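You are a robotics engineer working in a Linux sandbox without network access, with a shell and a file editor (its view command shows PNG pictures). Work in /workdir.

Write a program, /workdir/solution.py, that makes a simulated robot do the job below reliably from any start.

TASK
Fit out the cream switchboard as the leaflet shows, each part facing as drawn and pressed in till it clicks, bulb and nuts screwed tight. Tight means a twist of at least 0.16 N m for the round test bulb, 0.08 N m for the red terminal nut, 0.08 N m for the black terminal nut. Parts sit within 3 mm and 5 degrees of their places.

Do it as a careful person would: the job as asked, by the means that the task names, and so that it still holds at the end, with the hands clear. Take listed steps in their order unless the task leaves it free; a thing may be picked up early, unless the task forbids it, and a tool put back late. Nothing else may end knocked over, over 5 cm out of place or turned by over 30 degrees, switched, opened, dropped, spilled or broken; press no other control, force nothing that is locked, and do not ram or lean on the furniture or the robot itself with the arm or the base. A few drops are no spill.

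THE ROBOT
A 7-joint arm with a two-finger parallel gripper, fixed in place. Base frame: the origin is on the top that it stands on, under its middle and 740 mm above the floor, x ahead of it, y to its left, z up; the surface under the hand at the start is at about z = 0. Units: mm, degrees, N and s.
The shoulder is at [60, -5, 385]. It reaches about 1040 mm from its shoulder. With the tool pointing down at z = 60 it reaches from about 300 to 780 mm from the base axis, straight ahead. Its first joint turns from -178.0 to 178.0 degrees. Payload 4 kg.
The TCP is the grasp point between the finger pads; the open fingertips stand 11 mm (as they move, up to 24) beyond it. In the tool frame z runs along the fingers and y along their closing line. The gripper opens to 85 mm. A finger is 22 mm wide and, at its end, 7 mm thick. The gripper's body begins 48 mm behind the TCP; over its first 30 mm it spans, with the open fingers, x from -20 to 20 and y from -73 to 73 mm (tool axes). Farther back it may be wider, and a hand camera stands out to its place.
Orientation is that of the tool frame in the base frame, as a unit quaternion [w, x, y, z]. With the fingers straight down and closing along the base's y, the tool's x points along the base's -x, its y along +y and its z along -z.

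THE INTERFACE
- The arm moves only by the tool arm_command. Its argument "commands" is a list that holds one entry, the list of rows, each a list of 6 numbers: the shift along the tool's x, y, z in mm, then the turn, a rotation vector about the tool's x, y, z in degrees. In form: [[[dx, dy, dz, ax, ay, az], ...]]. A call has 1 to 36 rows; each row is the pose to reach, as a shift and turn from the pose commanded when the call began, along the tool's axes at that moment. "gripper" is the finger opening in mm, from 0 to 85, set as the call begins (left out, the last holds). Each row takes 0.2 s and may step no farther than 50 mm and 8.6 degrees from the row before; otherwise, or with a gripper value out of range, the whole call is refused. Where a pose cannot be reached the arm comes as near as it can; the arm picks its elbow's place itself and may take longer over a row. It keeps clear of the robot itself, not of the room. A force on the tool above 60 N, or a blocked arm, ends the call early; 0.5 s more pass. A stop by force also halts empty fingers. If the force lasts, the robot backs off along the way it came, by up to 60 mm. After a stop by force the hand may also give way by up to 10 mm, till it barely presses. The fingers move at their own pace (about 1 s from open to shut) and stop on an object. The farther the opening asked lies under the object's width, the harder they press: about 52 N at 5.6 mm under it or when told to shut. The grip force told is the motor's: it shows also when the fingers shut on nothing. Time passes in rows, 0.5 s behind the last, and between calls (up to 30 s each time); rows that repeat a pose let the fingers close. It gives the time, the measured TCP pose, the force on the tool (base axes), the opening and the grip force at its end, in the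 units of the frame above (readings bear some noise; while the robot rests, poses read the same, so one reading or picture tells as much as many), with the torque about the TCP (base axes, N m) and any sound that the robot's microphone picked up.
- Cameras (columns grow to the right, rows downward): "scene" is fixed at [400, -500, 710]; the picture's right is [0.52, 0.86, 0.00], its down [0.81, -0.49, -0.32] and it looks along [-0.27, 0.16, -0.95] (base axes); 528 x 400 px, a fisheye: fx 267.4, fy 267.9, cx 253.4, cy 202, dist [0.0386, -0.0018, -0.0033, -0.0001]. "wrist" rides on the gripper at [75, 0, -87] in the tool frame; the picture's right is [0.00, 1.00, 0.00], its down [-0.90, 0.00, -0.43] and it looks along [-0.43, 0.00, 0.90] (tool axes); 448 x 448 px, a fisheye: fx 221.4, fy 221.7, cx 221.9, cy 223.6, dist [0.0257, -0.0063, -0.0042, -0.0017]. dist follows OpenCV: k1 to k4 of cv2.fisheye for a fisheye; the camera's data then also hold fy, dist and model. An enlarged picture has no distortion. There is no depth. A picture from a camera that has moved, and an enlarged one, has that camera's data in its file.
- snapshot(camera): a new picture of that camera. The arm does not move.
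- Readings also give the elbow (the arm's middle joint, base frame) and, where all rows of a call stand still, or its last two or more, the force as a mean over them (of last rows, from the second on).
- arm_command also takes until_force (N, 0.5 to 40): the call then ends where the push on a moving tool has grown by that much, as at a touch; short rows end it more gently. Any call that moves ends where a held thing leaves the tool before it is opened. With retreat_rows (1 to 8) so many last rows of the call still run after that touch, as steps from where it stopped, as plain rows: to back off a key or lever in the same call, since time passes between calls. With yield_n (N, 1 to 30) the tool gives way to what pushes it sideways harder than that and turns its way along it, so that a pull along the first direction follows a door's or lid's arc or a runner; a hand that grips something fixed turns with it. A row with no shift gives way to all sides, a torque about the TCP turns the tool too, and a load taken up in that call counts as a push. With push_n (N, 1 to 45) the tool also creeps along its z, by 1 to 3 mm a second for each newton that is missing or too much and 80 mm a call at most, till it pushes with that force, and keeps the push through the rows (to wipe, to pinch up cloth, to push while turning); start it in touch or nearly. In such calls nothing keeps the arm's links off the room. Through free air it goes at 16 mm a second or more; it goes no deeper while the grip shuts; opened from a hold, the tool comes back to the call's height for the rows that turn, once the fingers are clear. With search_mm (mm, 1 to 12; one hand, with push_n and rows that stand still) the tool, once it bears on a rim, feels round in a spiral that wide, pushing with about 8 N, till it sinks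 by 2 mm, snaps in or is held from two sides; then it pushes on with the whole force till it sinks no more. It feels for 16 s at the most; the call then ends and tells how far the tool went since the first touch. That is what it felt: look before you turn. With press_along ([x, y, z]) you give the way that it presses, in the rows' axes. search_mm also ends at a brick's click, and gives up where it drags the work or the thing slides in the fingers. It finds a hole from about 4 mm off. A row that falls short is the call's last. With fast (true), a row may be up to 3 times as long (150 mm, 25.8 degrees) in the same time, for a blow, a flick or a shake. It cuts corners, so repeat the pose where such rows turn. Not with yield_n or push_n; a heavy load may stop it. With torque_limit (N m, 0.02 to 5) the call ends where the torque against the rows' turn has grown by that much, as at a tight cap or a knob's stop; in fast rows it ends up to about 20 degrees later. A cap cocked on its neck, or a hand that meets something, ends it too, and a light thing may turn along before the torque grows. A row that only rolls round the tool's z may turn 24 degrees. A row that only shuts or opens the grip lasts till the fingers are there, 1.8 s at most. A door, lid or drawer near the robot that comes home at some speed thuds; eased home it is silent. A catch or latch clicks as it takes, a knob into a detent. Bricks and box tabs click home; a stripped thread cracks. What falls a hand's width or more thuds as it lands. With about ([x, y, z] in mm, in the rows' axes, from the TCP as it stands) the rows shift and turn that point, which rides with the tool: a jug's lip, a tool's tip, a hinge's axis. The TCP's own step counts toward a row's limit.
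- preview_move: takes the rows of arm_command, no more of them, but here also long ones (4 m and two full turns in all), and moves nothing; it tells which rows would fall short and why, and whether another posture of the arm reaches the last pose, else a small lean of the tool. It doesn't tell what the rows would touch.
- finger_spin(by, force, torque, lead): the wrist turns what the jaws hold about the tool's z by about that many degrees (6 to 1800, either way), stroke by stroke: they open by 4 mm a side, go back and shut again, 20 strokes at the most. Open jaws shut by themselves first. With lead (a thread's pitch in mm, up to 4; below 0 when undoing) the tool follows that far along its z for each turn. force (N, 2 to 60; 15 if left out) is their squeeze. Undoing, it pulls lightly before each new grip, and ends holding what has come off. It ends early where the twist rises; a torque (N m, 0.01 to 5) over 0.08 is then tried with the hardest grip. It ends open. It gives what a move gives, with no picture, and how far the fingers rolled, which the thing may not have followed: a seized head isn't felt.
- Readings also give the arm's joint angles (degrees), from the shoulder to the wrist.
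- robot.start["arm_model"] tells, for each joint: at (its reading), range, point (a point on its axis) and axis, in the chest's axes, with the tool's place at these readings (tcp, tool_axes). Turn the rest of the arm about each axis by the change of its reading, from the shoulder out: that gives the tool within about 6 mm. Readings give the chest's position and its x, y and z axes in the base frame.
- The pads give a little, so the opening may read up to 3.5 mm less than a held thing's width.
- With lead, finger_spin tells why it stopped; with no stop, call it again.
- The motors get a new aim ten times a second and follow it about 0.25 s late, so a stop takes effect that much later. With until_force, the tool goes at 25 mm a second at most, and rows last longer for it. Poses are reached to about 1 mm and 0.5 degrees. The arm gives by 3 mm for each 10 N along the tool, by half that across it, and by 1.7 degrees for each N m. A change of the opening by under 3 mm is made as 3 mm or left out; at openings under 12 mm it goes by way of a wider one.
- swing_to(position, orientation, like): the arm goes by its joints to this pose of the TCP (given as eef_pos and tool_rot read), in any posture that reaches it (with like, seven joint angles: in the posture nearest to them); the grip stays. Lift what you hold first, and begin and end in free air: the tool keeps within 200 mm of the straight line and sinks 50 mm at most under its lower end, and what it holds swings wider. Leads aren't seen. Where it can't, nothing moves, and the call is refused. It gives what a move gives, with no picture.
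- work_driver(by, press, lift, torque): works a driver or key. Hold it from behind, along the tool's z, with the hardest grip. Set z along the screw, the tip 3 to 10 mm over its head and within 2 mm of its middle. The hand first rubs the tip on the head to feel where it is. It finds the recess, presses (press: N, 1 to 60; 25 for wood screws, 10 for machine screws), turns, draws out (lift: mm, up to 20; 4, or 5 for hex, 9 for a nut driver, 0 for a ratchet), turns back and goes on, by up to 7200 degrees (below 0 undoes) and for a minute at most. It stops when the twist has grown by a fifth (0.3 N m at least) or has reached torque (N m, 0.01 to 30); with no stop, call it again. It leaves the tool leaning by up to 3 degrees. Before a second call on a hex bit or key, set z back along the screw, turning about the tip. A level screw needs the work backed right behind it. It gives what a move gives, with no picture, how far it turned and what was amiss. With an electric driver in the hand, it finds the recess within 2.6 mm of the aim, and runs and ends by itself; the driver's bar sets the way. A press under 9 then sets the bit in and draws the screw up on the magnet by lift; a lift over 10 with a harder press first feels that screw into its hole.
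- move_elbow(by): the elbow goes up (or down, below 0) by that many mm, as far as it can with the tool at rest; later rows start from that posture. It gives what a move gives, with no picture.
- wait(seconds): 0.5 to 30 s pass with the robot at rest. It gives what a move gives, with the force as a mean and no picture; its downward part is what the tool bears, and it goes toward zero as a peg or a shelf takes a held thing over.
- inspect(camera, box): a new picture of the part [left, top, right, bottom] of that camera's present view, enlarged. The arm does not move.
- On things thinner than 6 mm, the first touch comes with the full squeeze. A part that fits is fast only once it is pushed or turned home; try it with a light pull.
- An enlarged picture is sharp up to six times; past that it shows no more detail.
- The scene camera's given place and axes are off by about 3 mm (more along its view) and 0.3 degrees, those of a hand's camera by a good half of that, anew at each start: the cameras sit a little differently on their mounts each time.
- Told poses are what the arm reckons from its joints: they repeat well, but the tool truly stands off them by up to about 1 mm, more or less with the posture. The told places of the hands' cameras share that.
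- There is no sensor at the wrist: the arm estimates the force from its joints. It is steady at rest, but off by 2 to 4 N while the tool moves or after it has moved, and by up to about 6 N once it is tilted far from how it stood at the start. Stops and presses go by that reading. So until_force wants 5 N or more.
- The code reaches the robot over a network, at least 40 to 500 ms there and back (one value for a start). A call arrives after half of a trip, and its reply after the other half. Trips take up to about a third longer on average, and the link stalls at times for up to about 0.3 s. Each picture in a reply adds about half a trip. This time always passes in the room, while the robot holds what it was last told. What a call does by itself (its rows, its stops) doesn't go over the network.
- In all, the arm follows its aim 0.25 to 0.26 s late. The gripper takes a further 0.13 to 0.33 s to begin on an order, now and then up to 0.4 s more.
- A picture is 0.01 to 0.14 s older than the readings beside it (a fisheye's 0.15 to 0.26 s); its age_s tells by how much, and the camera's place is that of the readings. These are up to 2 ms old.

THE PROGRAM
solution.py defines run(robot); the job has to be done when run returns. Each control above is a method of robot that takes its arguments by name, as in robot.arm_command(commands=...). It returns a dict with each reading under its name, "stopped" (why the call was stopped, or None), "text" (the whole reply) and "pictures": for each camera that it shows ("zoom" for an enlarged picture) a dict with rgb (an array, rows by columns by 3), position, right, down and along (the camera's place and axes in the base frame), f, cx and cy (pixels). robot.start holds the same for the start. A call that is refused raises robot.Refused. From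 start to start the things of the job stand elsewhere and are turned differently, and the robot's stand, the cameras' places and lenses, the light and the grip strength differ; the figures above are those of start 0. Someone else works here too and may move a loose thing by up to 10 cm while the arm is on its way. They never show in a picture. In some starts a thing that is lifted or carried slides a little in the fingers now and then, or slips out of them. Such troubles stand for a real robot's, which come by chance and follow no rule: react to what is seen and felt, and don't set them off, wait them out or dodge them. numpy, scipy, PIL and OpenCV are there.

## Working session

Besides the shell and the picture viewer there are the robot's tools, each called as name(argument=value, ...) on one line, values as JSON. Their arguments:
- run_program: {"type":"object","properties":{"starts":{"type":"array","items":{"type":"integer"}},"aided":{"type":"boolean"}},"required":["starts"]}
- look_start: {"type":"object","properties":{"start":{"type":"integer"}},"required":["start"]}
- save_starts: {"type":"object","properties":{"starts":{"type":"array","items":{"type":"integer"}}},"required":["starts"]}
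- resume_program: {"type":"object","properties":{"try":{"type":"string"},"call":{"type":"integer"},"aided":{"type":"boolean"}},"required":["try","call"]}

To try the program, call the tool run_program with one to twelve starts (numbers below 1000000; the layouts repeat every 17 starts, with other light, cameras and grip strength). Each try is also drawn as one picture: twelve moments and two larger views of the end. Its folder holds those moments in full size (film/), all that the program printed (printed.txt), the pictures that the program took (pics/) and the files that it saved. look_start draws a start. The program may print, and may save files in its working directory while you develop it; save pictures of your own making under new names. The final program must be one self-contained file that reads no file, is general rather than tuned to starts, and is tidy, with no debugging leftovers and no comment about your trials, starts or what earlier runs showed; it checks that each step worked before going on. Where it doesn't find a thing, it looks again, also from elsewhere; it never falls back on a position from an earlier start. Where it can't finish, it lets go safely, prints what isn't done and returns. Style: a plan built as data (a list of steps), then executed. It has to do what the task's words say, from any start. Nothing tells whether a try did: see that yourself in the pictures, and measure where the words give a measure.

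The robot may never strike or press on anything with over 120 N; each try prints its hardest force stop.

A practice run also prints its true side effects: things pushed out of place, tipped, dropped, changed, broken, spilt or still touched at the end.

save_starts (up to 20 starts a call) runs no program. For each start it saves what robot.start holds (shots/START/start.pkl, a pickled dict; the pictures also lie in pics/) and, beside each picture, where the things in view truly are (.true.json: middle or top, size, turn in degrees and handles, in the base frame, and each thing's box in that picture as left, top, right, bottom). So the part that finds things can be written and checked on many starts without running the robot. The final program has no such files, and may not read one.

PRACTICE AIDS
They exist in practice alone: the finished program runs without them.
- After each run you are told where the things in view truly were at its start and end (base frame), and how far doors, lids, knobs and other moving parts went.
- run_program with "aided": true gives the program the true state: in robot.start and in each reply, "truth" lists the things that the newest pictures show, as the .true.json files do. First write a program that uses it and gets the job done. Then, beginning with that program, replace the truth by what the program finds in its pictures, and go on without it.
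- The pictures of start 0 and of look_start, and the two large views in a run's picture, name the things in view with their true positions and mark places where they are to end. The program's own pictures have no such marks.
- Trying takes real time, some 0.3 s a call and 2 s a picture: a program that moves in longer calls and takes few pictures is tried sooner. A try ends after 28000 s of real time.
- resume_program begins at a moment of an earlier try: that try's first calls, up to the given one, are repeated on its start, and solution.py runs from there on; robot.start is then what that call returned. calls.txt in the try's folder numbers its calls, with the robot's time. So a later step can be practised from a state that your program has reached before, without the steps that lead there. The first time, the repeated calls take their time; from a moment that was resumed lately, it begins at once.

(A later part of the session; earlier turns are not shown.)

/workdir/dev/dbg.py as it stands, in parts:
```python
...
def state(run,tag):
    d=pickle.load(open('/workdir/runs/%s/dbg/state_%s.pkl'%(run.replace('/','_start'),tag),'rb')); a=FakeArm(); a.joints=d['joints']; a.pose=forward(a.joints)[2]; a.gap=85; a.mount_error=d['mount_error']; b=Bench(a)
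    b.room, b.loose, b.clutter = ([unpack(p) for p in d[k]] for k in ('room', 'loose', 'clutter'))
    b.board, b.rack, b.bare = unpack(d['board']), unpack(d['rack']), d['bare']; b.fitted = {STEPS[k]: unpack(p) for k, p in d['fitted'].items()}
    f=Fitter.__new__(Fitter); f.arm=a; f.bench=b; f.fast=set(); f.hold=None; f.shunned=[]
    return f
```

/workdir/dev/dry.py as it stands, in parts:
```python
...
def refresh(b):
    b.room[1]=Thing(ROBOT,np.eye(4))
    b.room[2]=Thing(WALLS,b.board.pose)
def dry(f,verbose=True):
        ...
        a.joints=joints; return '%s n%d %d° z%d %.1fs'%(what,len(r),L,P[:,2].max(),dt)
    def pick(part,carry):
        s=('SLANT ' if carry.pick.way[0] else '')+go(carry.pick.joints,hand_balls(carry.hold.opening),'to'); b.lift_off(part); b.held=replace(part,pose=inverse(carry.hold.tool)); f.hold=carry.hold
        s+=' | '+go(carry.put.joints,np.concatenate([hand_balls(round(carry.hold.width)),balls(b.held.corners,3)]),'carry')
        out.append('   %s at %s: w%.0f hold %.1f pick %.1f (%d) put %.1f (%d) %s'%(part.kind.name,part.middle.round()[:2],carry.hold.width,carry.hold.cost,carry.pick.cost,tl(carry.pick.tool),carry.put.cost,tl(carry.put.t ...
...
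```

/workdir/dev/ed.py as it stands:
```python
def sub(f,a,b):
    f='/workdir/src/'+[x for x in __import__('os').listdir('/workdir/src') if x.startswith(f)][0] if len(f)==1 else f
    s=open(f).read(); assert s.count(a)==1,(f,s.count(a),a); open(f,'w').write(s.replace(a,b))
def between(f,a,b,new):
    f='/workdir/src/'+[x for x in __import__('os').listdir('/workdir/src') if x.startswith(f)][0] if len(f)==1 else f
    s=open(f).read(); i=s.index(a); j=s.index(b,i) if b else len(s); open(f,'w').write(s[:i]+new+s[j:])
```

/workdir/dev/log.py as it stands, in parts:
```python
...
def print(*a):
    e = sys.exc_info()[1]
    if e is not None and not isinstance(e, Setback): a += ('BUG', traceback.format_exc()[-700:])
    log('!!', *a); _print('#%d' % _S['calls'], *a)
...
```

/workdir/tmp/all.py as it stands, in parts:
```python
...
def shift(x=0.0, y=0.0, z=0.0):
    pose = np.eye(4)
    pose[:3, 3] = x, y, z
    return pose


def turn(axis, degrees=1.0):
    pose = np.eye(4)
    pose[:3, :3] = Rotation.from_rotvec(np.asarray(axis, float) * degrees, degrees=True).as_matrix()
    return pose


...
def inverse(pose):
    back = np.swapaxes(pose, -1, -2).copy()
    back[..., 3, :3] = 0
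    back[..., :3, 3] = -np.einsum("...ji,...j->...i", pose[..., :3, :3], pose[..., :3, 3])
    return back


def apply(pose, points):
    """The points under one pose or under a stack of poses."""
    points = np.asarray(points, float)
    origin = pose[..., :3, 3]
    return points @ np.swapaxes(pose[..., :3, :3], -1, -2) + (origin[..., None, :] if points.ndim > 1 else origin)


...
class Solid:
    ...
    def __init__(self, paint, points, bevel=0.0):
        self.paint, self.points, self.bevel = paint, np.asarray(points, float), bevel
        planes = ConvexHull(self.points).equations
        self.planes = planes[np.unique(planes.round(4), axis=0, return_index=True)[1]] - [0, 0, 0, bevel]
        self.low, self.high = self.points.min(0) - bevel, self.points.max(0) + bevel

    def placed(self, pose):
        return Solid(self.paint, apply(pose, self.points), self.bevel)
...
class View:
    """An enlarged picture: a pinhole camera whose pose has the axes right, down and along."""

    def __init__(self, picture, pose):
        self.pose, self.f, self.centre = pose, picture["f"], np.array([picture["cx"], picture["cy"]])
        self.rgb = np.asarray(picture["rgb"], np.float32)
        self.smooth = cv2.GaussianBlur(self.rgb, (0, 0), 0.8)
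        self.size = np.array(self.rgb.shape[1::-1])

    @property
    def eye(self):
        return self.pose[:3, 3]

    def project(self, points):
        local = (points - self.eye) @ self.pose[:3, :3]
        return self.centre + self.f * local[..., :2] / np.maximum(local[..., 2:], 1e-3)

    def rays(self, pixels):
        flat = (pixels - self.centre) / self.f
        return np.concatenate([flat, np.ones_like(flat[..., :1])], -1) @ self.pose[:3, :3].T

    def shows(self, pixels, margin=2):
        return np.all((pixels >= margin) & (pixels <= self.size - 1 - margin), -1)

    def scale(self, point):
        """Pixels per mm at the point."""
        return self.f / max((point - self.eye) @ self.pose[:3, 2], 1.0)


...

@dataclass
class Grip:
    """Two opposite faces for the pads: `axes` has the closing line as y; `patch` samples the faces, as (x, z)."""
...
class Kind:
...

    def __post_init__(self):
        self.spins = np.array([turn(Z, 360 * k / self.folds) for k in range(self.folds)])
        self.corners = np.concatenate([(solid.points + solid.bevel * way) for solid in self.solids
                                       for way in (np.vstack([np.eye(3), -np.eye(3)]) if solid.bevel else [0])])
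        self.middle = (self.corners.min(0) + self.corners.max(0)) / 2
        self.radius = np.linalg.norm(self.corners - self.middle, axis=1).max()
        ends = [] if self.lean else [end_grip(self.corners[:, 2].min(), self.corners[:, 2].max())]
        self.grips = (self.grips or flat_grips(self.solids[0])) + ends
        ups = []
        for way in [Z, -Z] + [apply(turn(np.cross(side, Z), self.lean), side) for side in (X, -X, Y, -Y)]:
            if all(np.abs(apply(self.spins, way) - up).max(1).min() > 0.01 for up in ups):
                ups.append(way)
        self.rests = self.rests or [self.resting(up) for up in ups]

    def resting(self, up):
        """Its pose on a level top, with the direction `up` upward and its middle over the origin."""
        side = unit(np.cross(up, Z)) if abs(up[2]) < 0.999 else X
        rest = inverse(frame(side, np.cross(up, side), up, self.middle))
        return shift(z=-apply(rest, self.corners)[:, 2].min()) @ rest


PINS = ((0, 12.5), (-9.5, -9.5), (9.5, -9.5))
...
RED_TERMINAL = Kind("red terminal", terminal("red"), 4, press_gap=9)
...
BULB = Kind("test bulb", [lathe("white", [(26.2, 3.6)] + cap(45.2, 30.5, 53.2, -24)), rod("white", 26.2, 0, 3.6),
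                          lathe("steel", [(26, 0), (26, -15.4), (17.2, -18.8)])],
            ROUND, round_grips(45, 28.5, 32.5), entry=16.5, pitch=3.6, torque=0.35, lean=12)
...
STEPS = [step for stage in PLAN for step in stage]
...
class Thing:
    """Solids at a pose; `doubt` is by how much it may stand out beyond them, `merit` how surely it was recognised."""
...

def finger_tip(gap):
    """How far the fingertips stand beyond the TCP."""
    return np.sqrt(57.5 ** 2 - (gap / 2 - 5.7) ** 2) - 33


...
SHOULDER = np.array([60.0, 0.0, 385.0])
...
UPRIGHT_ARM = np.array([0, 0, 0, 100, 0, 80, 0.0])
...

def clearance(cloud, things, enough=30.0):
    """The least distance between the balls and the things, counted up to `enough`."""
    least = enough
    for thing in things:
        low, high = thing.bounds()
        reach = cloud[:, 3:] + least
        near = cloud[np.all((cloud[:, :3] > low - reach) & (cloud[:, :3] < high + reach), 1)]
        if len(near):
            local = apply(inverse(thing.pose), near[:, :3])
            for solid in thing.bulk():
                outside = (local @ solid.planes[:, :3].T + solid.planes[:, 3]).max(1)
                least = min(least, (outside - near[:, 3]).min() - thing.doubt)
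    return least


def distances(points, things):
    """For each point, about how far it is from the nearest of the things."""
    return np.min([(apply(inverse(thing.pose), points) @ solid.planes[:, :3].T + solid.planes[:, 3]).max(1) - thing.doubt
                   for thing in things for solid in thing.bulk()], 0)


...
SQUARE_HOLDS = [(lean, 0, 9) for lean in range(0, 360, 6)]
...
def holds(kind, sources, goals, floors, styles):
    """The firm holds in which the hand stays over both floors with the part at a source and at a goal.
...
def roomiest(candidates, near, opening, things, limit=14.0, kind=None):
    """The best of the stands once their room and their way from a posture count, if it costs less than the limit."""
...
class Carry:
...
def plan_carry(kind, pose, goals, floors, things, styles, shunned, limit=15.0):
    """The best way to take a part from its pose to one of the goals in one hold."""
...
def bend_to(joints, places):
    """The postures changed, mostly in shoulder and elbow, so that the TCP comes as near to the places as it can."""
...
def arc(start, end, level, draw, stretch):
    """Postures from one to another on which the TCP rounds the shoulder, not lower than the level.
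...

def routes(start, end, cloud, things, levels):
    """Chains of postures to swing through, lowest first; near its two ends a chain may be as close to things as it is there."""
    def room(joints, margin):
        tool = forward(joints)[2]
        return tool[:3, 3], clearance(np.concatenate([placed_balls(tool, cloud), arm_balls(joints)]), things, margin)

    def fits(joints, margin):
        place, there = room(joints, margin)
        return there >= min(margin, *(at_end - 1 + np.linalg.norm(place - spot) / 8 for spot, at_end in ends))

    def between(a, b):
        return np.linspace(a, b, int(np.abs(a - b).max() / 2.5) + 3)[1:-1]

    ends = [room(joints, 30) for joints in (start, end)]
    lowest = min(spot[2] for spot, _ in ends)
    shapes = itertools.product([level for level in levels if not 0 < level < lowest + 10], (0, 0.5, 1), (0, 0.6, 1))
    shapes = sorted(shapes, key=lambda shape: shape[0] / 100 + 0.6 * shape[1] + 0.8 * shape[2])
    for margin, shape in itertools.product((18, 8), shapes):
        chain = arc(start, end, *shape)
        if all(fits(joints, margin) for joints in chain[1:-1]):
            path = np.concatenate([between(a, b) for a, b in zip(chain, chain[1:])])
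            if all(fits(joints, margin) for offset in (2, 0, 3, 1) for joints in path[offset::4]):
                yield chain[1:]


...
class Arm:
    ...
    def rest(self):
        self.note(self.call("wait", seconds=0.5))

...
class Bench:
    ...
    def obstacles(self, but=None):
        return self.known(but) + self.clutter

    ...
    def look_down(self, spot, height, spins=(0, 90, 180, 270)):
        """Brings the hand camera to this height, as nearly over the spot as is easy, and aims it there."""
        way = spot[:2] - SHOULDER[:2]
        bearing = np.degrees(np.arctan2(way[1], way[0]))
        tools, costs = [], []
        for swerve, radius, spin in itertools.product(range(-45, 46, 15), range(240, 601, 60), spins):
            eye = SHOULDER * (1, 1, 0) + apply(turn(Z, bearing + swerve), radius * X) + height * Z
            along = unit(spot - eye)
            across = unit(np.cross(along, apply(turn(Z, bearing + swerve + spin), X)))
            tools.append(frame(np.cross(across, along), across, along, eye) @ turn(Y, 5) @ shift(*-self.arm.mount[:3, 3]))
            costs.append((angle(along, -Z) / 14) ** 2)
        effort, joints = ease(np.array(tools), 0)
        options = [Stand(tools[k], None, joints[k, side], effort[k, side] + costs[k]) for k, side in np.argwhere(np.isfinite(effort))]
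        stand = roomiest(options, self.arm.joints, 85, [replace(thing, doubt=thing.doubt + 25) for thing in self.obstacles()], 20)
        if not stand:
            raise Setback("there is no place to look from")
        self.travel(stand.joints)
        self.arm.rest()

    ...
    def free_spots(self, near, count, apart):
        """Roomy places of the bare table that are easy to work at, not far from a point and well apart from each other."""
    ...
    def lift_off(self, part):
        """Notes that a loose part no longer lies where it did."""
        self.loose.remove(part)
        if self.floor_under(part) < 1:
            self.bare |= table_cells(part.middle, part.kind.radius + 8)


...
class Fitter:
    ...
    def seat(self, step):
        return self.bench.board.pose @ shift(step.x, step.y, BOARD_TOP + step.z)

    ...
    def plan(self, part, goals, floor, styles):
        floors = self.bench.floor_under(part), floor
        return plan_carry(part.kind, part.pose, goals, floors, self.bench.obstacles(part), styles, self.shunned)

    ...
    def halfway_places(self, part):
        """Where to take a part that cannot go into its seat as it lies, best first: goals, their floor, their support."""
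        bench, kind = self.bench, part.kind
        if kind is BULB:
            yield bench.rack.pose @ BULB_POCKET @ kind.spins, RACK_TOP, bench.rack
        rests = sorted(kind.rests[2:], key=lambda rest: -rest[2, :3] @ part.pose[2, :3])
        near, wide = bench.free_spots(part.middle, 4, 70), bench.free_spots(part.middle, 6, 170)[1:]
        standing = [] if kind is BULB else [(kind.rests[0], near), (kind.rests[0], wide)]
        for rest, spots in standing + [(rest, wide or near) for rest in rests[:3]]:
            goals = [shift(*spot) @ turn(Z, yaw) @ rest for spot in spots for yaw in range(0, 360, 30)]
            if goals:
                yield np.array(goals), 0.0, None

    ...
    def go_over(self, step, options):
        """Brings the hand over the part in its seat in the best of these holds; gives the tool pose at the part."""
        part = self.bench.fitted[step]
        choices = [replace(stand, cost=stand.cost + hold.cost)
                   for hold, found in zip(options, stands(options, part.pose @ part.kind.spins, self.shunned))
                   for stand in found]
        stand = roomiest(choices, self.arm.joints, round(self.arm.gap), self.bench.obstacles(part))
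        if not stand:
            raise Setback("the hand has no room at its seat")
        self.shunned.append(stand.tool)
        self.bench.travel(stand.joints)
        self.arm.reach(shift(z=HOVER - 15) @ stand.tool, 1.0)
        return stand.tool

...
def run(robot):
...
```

```bash
cd /workdir/dev; export OMP_NUM_THREADS=1 OPENBLAS_NUM_THREADS=1; python3 - <<'EOF'
from ed import *
sub('d','''def routes(start, end,''','''def detour(start, end, level, share, swerve):
    """Postures by way of a place in the open, at which the wrist has done a share of its change."""
    via = start + share * (end - start)
    via[0] = min((start[0] + end[0]) / 2, 45) + swerve
    via = bend_to(via[None], SHOULDER * (1, 1, 0) + apply(turn(Z, via[0]), [[400, 0, level]]))[0]
    return arc(start, via, 0, 0, 0) + arc(via, end, 0, 0, 0)[1:]


def routes(start, end,''')
between('d','    for margin, shape in itertools.product((18, 8), shapes):','        if all(fits(joints, margin) for joints in chain[1:-1]):','''    shapes = [(arc, *shape) for shape in shapes] + list(itertools.product([detour], levels[2:], (0.5, 0, 1), (0, -35)))
    for margin, (way, *shape) in itertools.product((18, 8), shapes):
        chain = way(start, end, *shape)
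''')
sub('d','''@dataclass
class Carry:''','''def best_stand(options, poses, near, opening, things, shunned=()):
    """The best stand in any of the holds, with the part at any of the poses."""
    choices = [replace(stand, cost=stand.cost + hold.cost)
               for hold, found in zip(options, stands(options, poses, shunned)) for stand in found]
    return roomiest(choices, near, opening, things)


def promising(kind, goals, things):
    """Those of some poses of a lying part from which it is easiest to stand it up."""
    options = holds(kind, goals[0] @ kind.spins, kind.rests[0][None], (0, 0), SQUARE_HOLDS)
    if not options:
        return goals[:0]
    opening = min(options, key=attrgetter("cost")).opening
    found = [best_stand(options, goal @ kind.spins, UPRIGHT_ARM, opening, things) for goal in goals]
    costs = np.array([stand.cost if stand else np.inf for stand in found])
    return goals[costs < costs.min() + 1]


@dataclass
class Carry:''')
between('g','        choices = [replace(stand, cost=stand.cost + hold.cost)','        if not stand:','''        stand = best_stand(options, part.pose @ part.kind.spins, self.arm.joints, round(self.arm.gap),
                           self.bench.obstacles(part), self.shunned)
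''')
between('g','        rests = sorted(kind.rests[2:]','    def pick(','''        def poses(rest, spots):
            return np.array([shift(*spot) @ turn(Z, yaw) @ rest for spot in spots for yaw in range(0, 360, 30)])

        near = bench.free_spots(part.middle, 4, 70)
        if not near:
            return
        wide = bench.free_spots(part.middle, 6, 170)
        rests = sorted(kind.rests[2:], key=lambda rest: -rest[2, :3] @ part.pose[2, :3])[:3]
        for goals in itertools.chain((poses(kind.rests[0], spots) for spots in (near, wide) if kind is not BULB),
                                     (promising(kind, poses(rest, wide), bench.obstacles(part)) for rest in rests),
                                     (poses(rest, wide[1:]) for rest in rests)):
            if len(goals):
                yield goals, 0.0, None

''')
sub('g','''RACK_TOP, bench.rack
        def poses''','''RACK_TOP, bench.rack

        def poses''')
EOF
python3 dry.py 032/16 > ../tmp/e1.txt 2>&1 & python3 dry.py 032/10 > ../tmp/e2.txt 2>&1; wait; grep -E "pilot|terminal|moves|None|Error" ../tmp/e1.txt | cut -c1-170;  grep -E "terminal|moves|None|Error" ../tmp/e2.txt | cut -c1-170
```

```text
Still running in the background as job /tmp/bash_jobs.1000/6addb8ec2636 (pid 8831).
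```

```bash
cd /workdir; cut -c1-170 tmp/e1.txt | tail -8; echo; cut -c1-170 tmp/e2.txt | tail -8; ps aux | grep dry.py | head -3
```

```text
   piano switch at [ 350. -240.]: w54 hold 2.6 pick 1.0 (30) put 1.9 (60) to n2 39° z92 0.1s | carry n4 124° z89 0.3s -> [ 280. -200.] r0 (5s)
   piano switch at [ 280. -200.]: w54 hold 3.7 pick 0.9 (18) put 1.7 (18) to n4 95° z100 0.3s | carry n7 117° z135 0.5s -> seat (2s)
   pilot lamp at [198. 608.]: w54 hold 1.9 pick 0.7 (0) put 0.5 (0) to n3 72° z131 0.2s | carry n4 52° z135 0.3s -> [290. 398.] r2 (30s)
   pilot lamp at [290. 400.]: w54 hold 2.6 pick 1.0 (30) put 2.1 (60) to n2 46° z88 0.1s | carry n10 193° z136 0.7s -> [ 350. -240.] r0 (6s)
   pilot lamp at [ 350. -240.]: w54 hold 2.5 pick 0.9 (12) put 1.7 (12) to n3 104° z99 0.3s | carry n5 92° z135 0.4s -> seat (3s)
   fuse base at [190. 380.]: w58 hold 2.4 pick 0.5 (12) put 0.7 (12) to n2 42° z130 0.1s | carry n3 50° z175 0.5s -> seat (3s)
   main switch at [ 89. 255.]: w36 hold 3.7 pick 2.7 (18) put 7.7 (18) SLANT to n2 31° z132 0.1s | carry n5 95° z133 0.3s -> seat (5s)
   regulator knob at [ 440. -152.]: w24 hold 2.7 pick 0.9 (12) put 0.9 (12) to n5 91° z133 0.2s | carry n1 70° z149 0.2s -> seat (3s)

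   night lamp at [347. 661.]: w44 hold 1.3 pick 0.9 (6) put 0.6 (6) to n4 91° z147 0.2s | carry n1 57° z89 0.1s -> [219. 620.] r2 (19s)
   night lamp at [230. 620.]: w44 hold 1.4 pick 1.7 (30) put 2.1 (60) to n2 33° z90 0.1s | carry n5 148° z90 0.4s -> [100. 470.] r0 (4s)
   night lamp at [100. 470.]: w40 hold 1.8 pick 0.5 (6) put 0.8 (6) to n4 108° z103 0.3s | carry n3 55° z175 0.6s -> seat (4s)
   black nut at [ 172. -285.]: w18 hold 1.7 pick 2.0 (0) put 1.1 (0) to n4 80° z150 0.2s | carry n5 103° z146 0.3s -> seat (4s)
   red nut at [440. -62.]: w18 hold 1.7 pick 0.8 (0) put 0.7 (0) to n3 60° z146 0.2s | carry n3 55° z146 0.1s -> seat (2s)
   test bulb at [303. 499.]: w45 hold 1.2 pick 1.1 (36) put 1.0 (42) to n2 150° z146 0.3s | carry n3 67° z130 0.2s -> [384. 539.] r0 (2s)
   test bulb at [384. 539.]: w45 hold 1.2 pick 0.5 (0) put 0.6 (0) to n3 84° z135 0.2s | carry n3 63° z185 0.2s -> seat (1s)
032/10 moves 32 fails [] cpu 183 z [130. 147. 185.] xmax 482 ymin -229 len 9367 deg 2514
agent     8957  0.0  0.0   4320  2704 ?        S    20:16   0:00 grep dry.py
```

```bash
cd /workdir; sleep 20; cut -c1-170 tmp/e1.txt | tail -3;  kill -INT 8834; sleep 2; cut -c1-170 tmp/e1.txt | tail -32 | grep -v "\^" | head -30; grep -E "terminal|None" tmp/e2.txt | cut -c1-160
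```

```text
   fuse carrier at [ 10. 370.]: w46 hold 1.8 pick 0.9 (12) put 1.1 (12) to n4 99° z96 3.1s | carry n3 46° z145 1.0s -> seat (13s)
   night lamp at [232. 477.]: w44 hold 1.3 pick 1.9 (42) put 1.4 (48) to n3 81° z145 0.2s | carry n3 100° z92 0.3s -> [100. 470.] r0 (5s)
   night lamp at [100. 470.]: w40 hold 1.8 pick 0.5 (6) put 0.8 (6) to n2 70° z103 0.2s | carry n3 55° z175 0.6s -> seat (4s)
   fan regulator at [ 444. -222.]: w50 hold 2.0 pick 0.5 (6) put 1.6 (6) to n6 93° z477 0.2s | carry n2 61° z130 0.1s -> seat (1s)
   black socket at [ 317. -133.]: w50 hold 2.2 pick 0.5 (12) put 1.0 (12) to n2 27° z130 0.1s | carry n5 54° z134 0.2s -> seat (1s)
   white socket at [437. 134.]: w50 hold 1.9 pick 0.7 (6) put 1.9 (6) to n1 22° z134 0.1s | carry n3 97° z135 0.3s -> seat (5s)
   bulb holder at [571. 474.]: w50 hold 2.7 pick 0.6 (6) put 1.8 (6) to n5 95° z132 0.2s | carry n4 81° z129 0.2s -> seat (3s)
   black terminal at [300. 417.]: w20 hold 2.5 pick 1.5 (30) put 2.1 (60) to n3 153° z129 0.3s | carry n8 163° z135 0.5s -> [-20. 430.] r0 (9s)
   black terminal at [-20. 430.]: w20 hold 2.2 pick 0.9 (6) put 1.7 (6) to n4 100° z102 3.8s | carry n2 35° z133 1.1s -> seat (8s)
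   red terminal at [411. 276.]: w20 hold 1.9 pick 0.8 (0) put 0.5 (0) to n1 52° z133 0.1s | carry n1 8° z90 0.0s -> [434. 210.] r2 (75s)
   red terminal at [430. 210.]: w20 hold 1.9 pick 0.8 (0) put 0.5 (0) to n1 0° z90 0.0s | carry n1 7° z90 0.0s -> [434. 280.] r2 (87s)
   red terminal at [430. 280.]: w20 hold 2.6 pick 1.5 (24) put 2.6 (66) to n3 101° z93 0.2s | carry n7 127° z92 0.3s -> [ 330. -210.] r0 (17s)
   red terminal at [ 330. -210.]: w20 hold 1.9 pick 1.0 (0) put 1.7 (0) to n4 139° z101 0.3s | carry n4 83° z132 0.2s -> seat (3s)
   piano switch at [ 229. -230.]: w54 hold 2.6 pick 1.3 (30) put 1.7 (60) to n6 131° z132 0.3s | carry n3 85° z89 0.2s -> [  70. -320.] r0 (5s)
   piano switch at [  70. -320.]: w54 hold 4.3 pick 1.5 (36) put 3.2 (36) to n4 108° z99 0.3s | carry n8 164° z129 0.4s -> seat (3s)
   piano switch at [376. -60.]: w54 hold 2.2 pick 0.7 (12) put 0.6 (12) to n5 69° z129 0.2s | carry n2 31° z88 0.1s -> [ 490. -252.] r2 (53s)
   piano switch at [ 370. -303.]: w54 hold 2.6 pick 1.6 (30) put 1.7 (60) to n4 154° z91 0.4s | carry n3 88° z89 0.2s -> [ 290. -200.] r0 (44s)
   piano switch at [ 290. -200.]: w54 hold 4.0 pick 0.8 (30) put 2.0 (30) to n4 98° z99 0.2s | carry n5 79° z135 0.4s -> seat (3s)
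   piano switch at [ 490. -250.]: w54 hold 1.9 pick 0.6 (0) put 0.4 (0) to n6 88° z130 0.4s | carry n1 13° z86 0.0s -> [ 400. -272.] r2 (52s)
   piano switch at [ 400. -270.]: w54 hold 2.6 pick 1.3 (30) put 1.7 (60) to n3 92° z88 0.2s | carry n4 85° z89 0.2s -> [ 280. -210.] r0 (41s)
   piano switch at [ 280. -210.]: w54 hold 3.8 pick 0.8 (24) put 1.8 (24) to n4 91° z99 0.2s | carry n5 86° z135 0.4s -> seat (3s)
   piano switch at [184. -52.]: w32 hold 6.6 pick 1.8 (31) put 1.6 (31) to n7 103° z130 0.4s | carry n1 28° z92 0.1s -> [ 349. -239.] r2 (105s)
   piano switch at [ 350. -240.]: w54 hold 2.6 pick 1.0 (30) put 1.9 (60) to n2 39° z92 0.1s | carry n4 124° z89 0.3s -> [ 280. -200.] r0 (5s)
   piano switch at [ 280. -200.]: w54 hold 3.7 pick 0.9 (18) put 1.7 (18) to n4 95° z100 0.3s | carry n7 117° z135 0.5s -> seat (2s)
   pilot lamp at [198. 608.]: w54 hold 1.9 pick 0.7 (0) put 0.5 (0) to n3 72° z131 0.2s | carry n4 52° z135 0.3s -> [290. 398.] r2 (30s)
   pilot lamp at [290. 400.]: w54 hold 2.6 pick 1.0 (30) put 2.1 (60) to n2 46° z88 0.1s | carry n10 193° z136 0.7s -> [ 350. -240.] r0 (6s)
   pilot lamp at [ 350. -240.]: w54 hold 2.5 pick 0.9 (12) put 1.7 (12) to n3 104° z99 0.3s | carry n5 92° z135 0.4s -> seat (3s)
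   fuse base at [190. 380.]: w58 hold 2.4 pick 0.5 (12) put 0.7 (12) to n2 42° z130 0.1s | carry n3 50° z175 0.5s -> seat (3s)
   main switch at [ 89. 255.]: w36 hold 3.7 pick 2.7 (18) put 7.7 (18) SLANT to n2 31° z132 0.1s | carry n5 95° z133 0.3s -> seat (5s)
   regulator knob at [ 440. -152.]: w24 hold 2.7 pick 0.9 (12) put 0.9 (12) to n5 91° z133 0.2s | carry n1 70° z149 0.2s -> seat (3s)
   fuse carrier at [102. 486.]: w46 hold 2.5 pick 1.4 (30) put 2.1 (60) to n5 91° z149 0.2s | carry n8 181° z175 0.7s -> [ 10. 370.] r0 (6s)
   fuse carrier at [ 10. 370.]: w46 hold 1.8 pick 0.9 (12) put 1.1 (12) to n4 99° z96 3.1s | carry n3 46° z145 1.0s -> seat (13s)
   night lamp at [232. 477.]: w44 hold 1.3 pick 1.9 (42) put 1.4 (48) to n3 81° z145 0.2s | carry n3 100° z92 0.3s -> [100. 470.] r0 (5s)
   black terminal at [210. 559.]: w20 hold 2.5 pick 1.7 (30) put 1.8 (60) to n3 51° z128 0.1s | carry n5 103° z90 0.3s -> [ 40. 460.] r0 (17s)
   black terminal at [ 40. 460.]: w20 hold 1.9 pick 0.4 (0) put 1.5 (0) to n7 179° z175 4.5s | carry n3 44° z132 0.8s -> seat (7s)
   red terminal at [162. 496.]: w20 hold 2.5 pick 1.5 (30) put 2.0 (60) to n2 80° z132 0.2s | carry n4 129° z90 0.3s -> [ 40. 460.] r0 (11s)
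   red terminal at [ 40. 460.]: w20 hold 1.9 pick 0.4 (0) put 1.4 (0) to n7 203° z175 4.7s | carry n3 46° z132 0.8s -> seat (9s)
```

```bash
cd /workdir/dev; export OMP_NUM_THREADS=1 OPENBLAS_NUM_THREADS=1; pkill -f dry.py; cat > t17.py <<'EOF'
from dry import *
import cProfile,pstats
f=state('032/16','explored'); refresh(f.bench); b=f.bench
for s in STEPS[:5]:
    p=[q for q in b.loose if q.kind is s.kind][0]; b.lift_off(p); b.fitted[s]=Thing(s.kind.solids,f.seat(s),0,s.kind)
part=[q for q in b.loose if q.kind is RED_TERMINAL][0]; print(part.pose.round(2))
print([s[:2] for s in b.free_spots(part.middle,4,70)],[s[:2] for s in b.free_spots(part.middle,6,170)])
import dry
cnt=dict(c=0,r=0,rn=0)
G=plan_carry.__globals__; _c,_r=G['crowding'],G['routes']
def c(*a): cnt['c']+=1; return _c(*a)
def r(*a):
    cnt['r']+=1; x=next(_r(*a),None)
    if x is None: cnt['rn']+=1
    else: yield x
G['crowding'],G['routes']=c,r
t0=time.process_time()
for goals,floor,sup in f.halfway_places(part):
    t1=time.process_time(); k=f.plan(part,goals,floor,SQUARE_HOLDS); print(len(goals),'gen %.1f plan %.1f'%(t1-t0,time.process_time()-t1),cnt,k and (k.put.part[:3,3].round(),k.put.part[:3,2].round(1))); t0=time.process_time()
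    if k: break
EOF
python3 t17.py
```

```text
[[  0.    -0.26  -0.97 414.79]
 [ -0.     0.97  -0.26 277.15]
 [  1.     0.     0.    10.  ]
 [  0.     0.     0.     1.  ]]
[array([290., 400.]), array([430., 210.]), array([ 90., 370.]), array([ 20., 380.])] [array([290., 400.]), array([430., 210.]), array([ 90., 370.]), array([ 330., -210.]), array([ 140., -330.]), array([520., 450.])]
48 gen 0.2 plan 2.8 {'c': 448, 'r': 0, 'rn': 0} None
72 gen 0.0 plan 4.0 {'c': 1052, 'r': 0, 'rn': 0} None
57 gen 78.2 plan 3.7 {'c': 5289, 'r': 3, 'rn': 0} (array([434., 210.,  10.]), array([-1.,  0.,  0.]))
```

```bash
cd /workdir/dev; export OMP_NUM_THREADS=1 OPENBLAS_NUM_THREADS=1; python3 - <<'EOF'
from ed import *
between('d','def best_stand(','@dataclass\nclass Carry','''def best_stand(options, poses, near, opening, things, shunned=(), limit=14.0):
    """The best stand in any of the holds, with the part at any of the poses."""
    choices = [replace(stand, cost=stand.cost + hold.cost)
               for hold, found in zip(options, stands(options, poses, shunned)) for stand in found]
    return roomiest(choices, near, opening, things, limit)


def promising(kind, lying, standing, things):
    """Those of a part's lying poses from which it is easiest to bring it to one of the standing poses."""
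    options = holds(kind, lying[0] @ kind.spins, standing, (0, 0), SQUARE_HOLDS)
    puts = [best_stand([hold], standing, UPRIGHT_ARM, hold.release, things) for hold in options]
    options = sorted((replace(hold, cost=put.cost) for hold, put in zip(options, puts) if put), key=attrgetter("cost"))[:8]
    costs = [12.0]
    for pose in lying if options else []:
        stand = best_stand(options, pose @ kind.spins, UPRIGHT_ARM, options[0].opening, things, limit=min(costs) + 1)
        costs.append(stand.cost if stand else np.inf)
    return lying[np.flatnonzero(np.array(costs[1:]) < min(costs) + 1)]


''')
between('g','        for goals in itertools.chain(','            if len(goals):','''        standing, things = poses(kind.rests[0], wide), bench.obstacles(part)
        for goals in itertools.chain([] if kind is BULB else [poses(kind.rests[0], near), standing],
                                     (promising(kind, poses(rest, wide), standing, things) for rest in rests),
                                     (poses(rest, wide[1:]) for rest in rests)):
''')
EOF
cat >> t17.py <<'EOF'
part.pose=k.put.part
for goals,floor,sup in f.halfway_places(part):
    t1=time.process_time(); k=f.plan(part,goals,floor,SQUARE_HOLDS); print(len(goals),'gen %.1f plan %.1f'%(t1-t0,time.process_time()-t1),cnt,k and (k.put.part[:3,3].round(),k.put.part[:3,2].round(1))); t0=time.process_time()
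    if k: break
cProfile.run('next(iter([promising(part.kind,np.array([shift(430,210,0)@turn(Z,y)@part.kind.rests[2] for y in range(0,360,30)]),goals,b.obstacles(part))]))','/workdir/tmp/prof')
pstats.Stats('/workdir/tmp/prof').sort_stats('tottime').print_stats(8)
EOF
python3 t17.py | cut -c1-150 | tail -26
```

```text
 [  0.     0.     0.     1.  ]]
[array([290., 400.]), array([430., 210.]), array([ 90., 370.]), array([ 20., 380.])] [array([290., 400.]), array([430., 210.]), array([ 90., 370.]), a
48 gen 0.2 plan 2.5 {'c': 448, 'r': 0, 'rn': 0} None
72 gen 0.0 plan 3.4 {'c': 1052, 'r': 0, 'rn': 0} None
60 gen 50.9 plan 3.0 {'c': 6259, 'r': 3, 'rn': 0} (array([434., 210.,  10.]), array([-1.,  0.,  0.]))
48 gen 0.2 plan 3.9 {'c': 7011, 'r': 3, 'rn': 0} None
72 gen 0.0 plan 5.0 {'c': 7963, 'r': 3, 'rn': 0} None
60 gen 53.3 plan 3.9 {'c': 13224, 'r': 6, 'rn': 0} (array([292., 403.,  10.]), array([-0.5, -0.9,  0. ]))
Fri Jan  1 20:23:20 2027    /workdir/tmp/prof

         34805753 function calls in 136.165 seconds

   Ordered by: internal time
   List reduced from 200 to 8 due to restriction <8>

   ncalls  tottime  percall  cumtime  percall filename:lineno(function)
    38140   66.795    0.002  132.738    0.003 /workdir/tmp/all.py:893(clearance)
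  3955776   44.484    0.000   44.484    0.000 {method 'reduce' of 'numpy.ufunc' objects}
  1144200    8.375    0.000   22.059    0.000 /workdir/tmp/all.py:384(bounds)
  1231357    4.200    0.000    5.654    0.000 /workdir/tmp/all.py:53(apply)
  3664322    1.192    0.000    1.192    0.000 {built-in method builtins.getattr}
```

```bash
cd /workdir/dev; export OMP_NUM_THREADS=1 OPENBLAS_NUM_THREADS=1; python3 - <<'EOF'
from ed import *
between('d','def clearance(','def distances(','''def clearance(cloud, things, enough=30.0):
    """The least distance between the balls and the things, counted up to `enough` and not far below zero."""
    least = enough
    points, radii = np.ascontiguousarray(cloud[:, :3].T), cloud[:, 3]
    lowest, highest = (points - radii).min(1), (points + radii).max(1)
    for thing in things:
        low, high = thing.bounds()
        if least < -20 or max(*(low - highest), *(lowest - high)) > least:
            continue
        near = cloud[np.maximum(low[:, None] - points, points - high[:, None]).max(0) < radii + least]
        if len(near):
            local = apply(inverse(thing.pose), near[:, :3]).T
            for solid in thing.bulk():
                outside = (solid.planes[:, :3] @ local + solid.planes[:, 3:]).max(0)
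                least = min(least, (outside - near[:, 3]).min() - thing.doubt)
    return least


''')
between('b','''    @property
    def middle(self):
        return np.mean(self.bounds(), 0)''','def finger_tip(','''    def __post_init__(self):
        low, high = np.min([s.low for s in self.solids], 0), np.max([s.high for s in self.solids], 0)
        self.centre, self.half = (low + high) / 2, (high - low) / 2

    @property
    def middle(self):
        return self.pose[:3, :3] @ self.centre + self.pose[:3, 3]

    @property
    def corners(self):
        return apply(self.pose, self.kind.corners)

    def bulk(self):
        return [solid for solid in self.solids if solid.thickness > 1]

    def bounds(self):
        middle, half = self.middle, np.abs(self.pose[:3, :3]) @ self.half + self.doubt
        return middle - half, middle + half


''')
sub('a','''self.points.max(0) + bevel
''','''self.points.max(0) + bevel
        self.thickness = (self.high - self.low).min()
''')
EOF
cat > t18.py <<'EOF'
from dry import *
f=state('032/16','explored'); refresh(f.bench); b=f.bench
for s in STEPS[:5]:
    p=[q for q in b.loose if q.kind is s.kind][0]; b.lift_off(p); b.fitted[s]=Thing(s.kind.solids,f.seat(s),0,s.kind)
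part=[q for q in b.loose if q.kind is RED_TERMINAL][0]; kind=part.kind
wide=b.free_spots(part.middle,6,170); things=b.obstacles(part)
def poses(rest, spots): return np.array([shift(*spot) @ turn(Z, yaw) @ rest for spot in spots for yaw in range(0, 360, 30)])
standing=poses(kind.rests[0],wide); lying=poses(kind.rests[2],wide)
options = holds(kind, lying[0] @ kind.spins, standing, (0, 0), SQUARE_HOLDS); t0=time.process_time()
for h in options[:24]:
    p=best_stand([h], standing, UPRIGHT_ARM, h.release, things); print(round(h.cost,1),h.tool[:3,2].round(2),h.tool[:3,0].round(1),h.tool[:3,3].round(),p and (round(p.cost,1),p.part[:2,3]))
print(len(options),time.process_time()-t0)
EOF
python3 t18.py
```

```text
2.4 [-0.41  0.   -0.91] [-0.9  0.   0.4] [13.  0. 22.] (np.float64(3.2), array([520., 450.]))
2.4 [-0.41  0.   -0.91] [ 0.9  0.  -0.4] [13.  0. 22.] (np.float64(2.9), array([ 330., -210.]))
2.3 [-0.41  0.   -0.91] [-0.9  0.   0.4] [13.  0. 19.] (np.float64(3.4), array([520., 450.]))
2.3 [-0.41  0.   -0.91] [ 0.9  0.  -0.4] [13.  0. 19.] (np.float64(3.1), array([ 330., -210.]))
2.7 [-0.5   0.   -0.87] [-0.9  0.   0.5] [15.  0. 23.] (np.float64(3.7), array([520., 450.]))
2.7 [-0.5   0.   -0.87] [ 0.9  0.  -0.5] [15.  0. 23.] (np.float64(3.4), array([ 330., -210.]))
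2.3 [-0.5   0.   -0.87] [-0.9  0.   0.5] [14.  0. 20.] (np.float64(3.5), array([520., 450.]))
2.3 [-0.5   0.   -0.87] [ 0.9  0.  -0.5] [14.  0. 20.] (np.float64(3.2), array([ 330., -210.]))
2.8 [-0.59  0.   -0.81] [-0.8  0.   0.6] [16.  0. 22.] (np.float64(3.9), array([520., 450.]))
2.8 [-0.59  0.   -0.81] [ 0.8  0.  -0.6] [16.  0. 22.] (np.float64(3.6), array([ 140., -330.]))
2.3 [-0.59  0.   -0.81] [-0.8  0.   0.6] [16.  0. 19.] (np.float64(3.7), array([520., 450.]))
2.3 [-0.59  0.   -0.81] [ 0.8  0.  -0.6] [16.  0. 19.] (np.float64(3.4), array([ 140., -330.]))
2.3 [-0.67  0.   -0.74] [-0.7  0.   0.7] [17.  0. 17.] (np.float64(4.1), array([520., 450.]))
2.3 [-0.67  0.   -0.74] [ 0.7  0.  -0.7] [17.  0. 17.] (np.float64(3.8), array([ 140., -330.]))
2.6 [-0.67  0.   -0.74] [-0.7  0.   0.7] [18.  0. 20.] (np.float64(4.0), array([520., 450.]))
2.6 [-0.67  0.   -0.74] [ 0.7  0.  -0.7] [18.  0. 20.] (np.float64(3.7), array([ 140., -330.]))
2.3 [-0.74  0.   -0.67] [-0.7  0.   0.7] [18.  0. 15.] (np.float64(4.5), array([520., 450.]))
2.3 [-0.74  0.   -0.67] [ 0.7  0.  -0.7] [18.  0. 15.] (np.float64(4.1), array([ 90., 370.]))
2.6 [-0.74  0.   -0.67] [-0.7  0.   0.7] [19.  0. 19.] (np.float64(4.2), array([520., 450.]))
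2.6 [-0.74  0.   -0.67] [ 0.7  0.  -0.7] [19.  0. 19.] (np.float64(3.8), array([ 140., -330.]))
2.3 [-0.81  0.   -0.59] [-0.6  0.   0.8] [19.  0. 14.] (np.float64(4.6), array([520., 450.]))
2.3 [-0.81  0.   -0.59] [ 0.6  0.  -0.8] [19.  0. 14.] (np.float64(9.0), array([ 90., 370.]))
2.5 [-0.81  0.   -0.59] [-0.6  0.   0.8] [19.  0. 19.] (np.float64(4.3), array([520., 450.]))
2.5 [-0.81  0.   -0.59] [ 0.6  0.  -0.8] [19.  0. 19.] (np.float64(4.3), array([ 90., 370.]))
128 1.18308668
```

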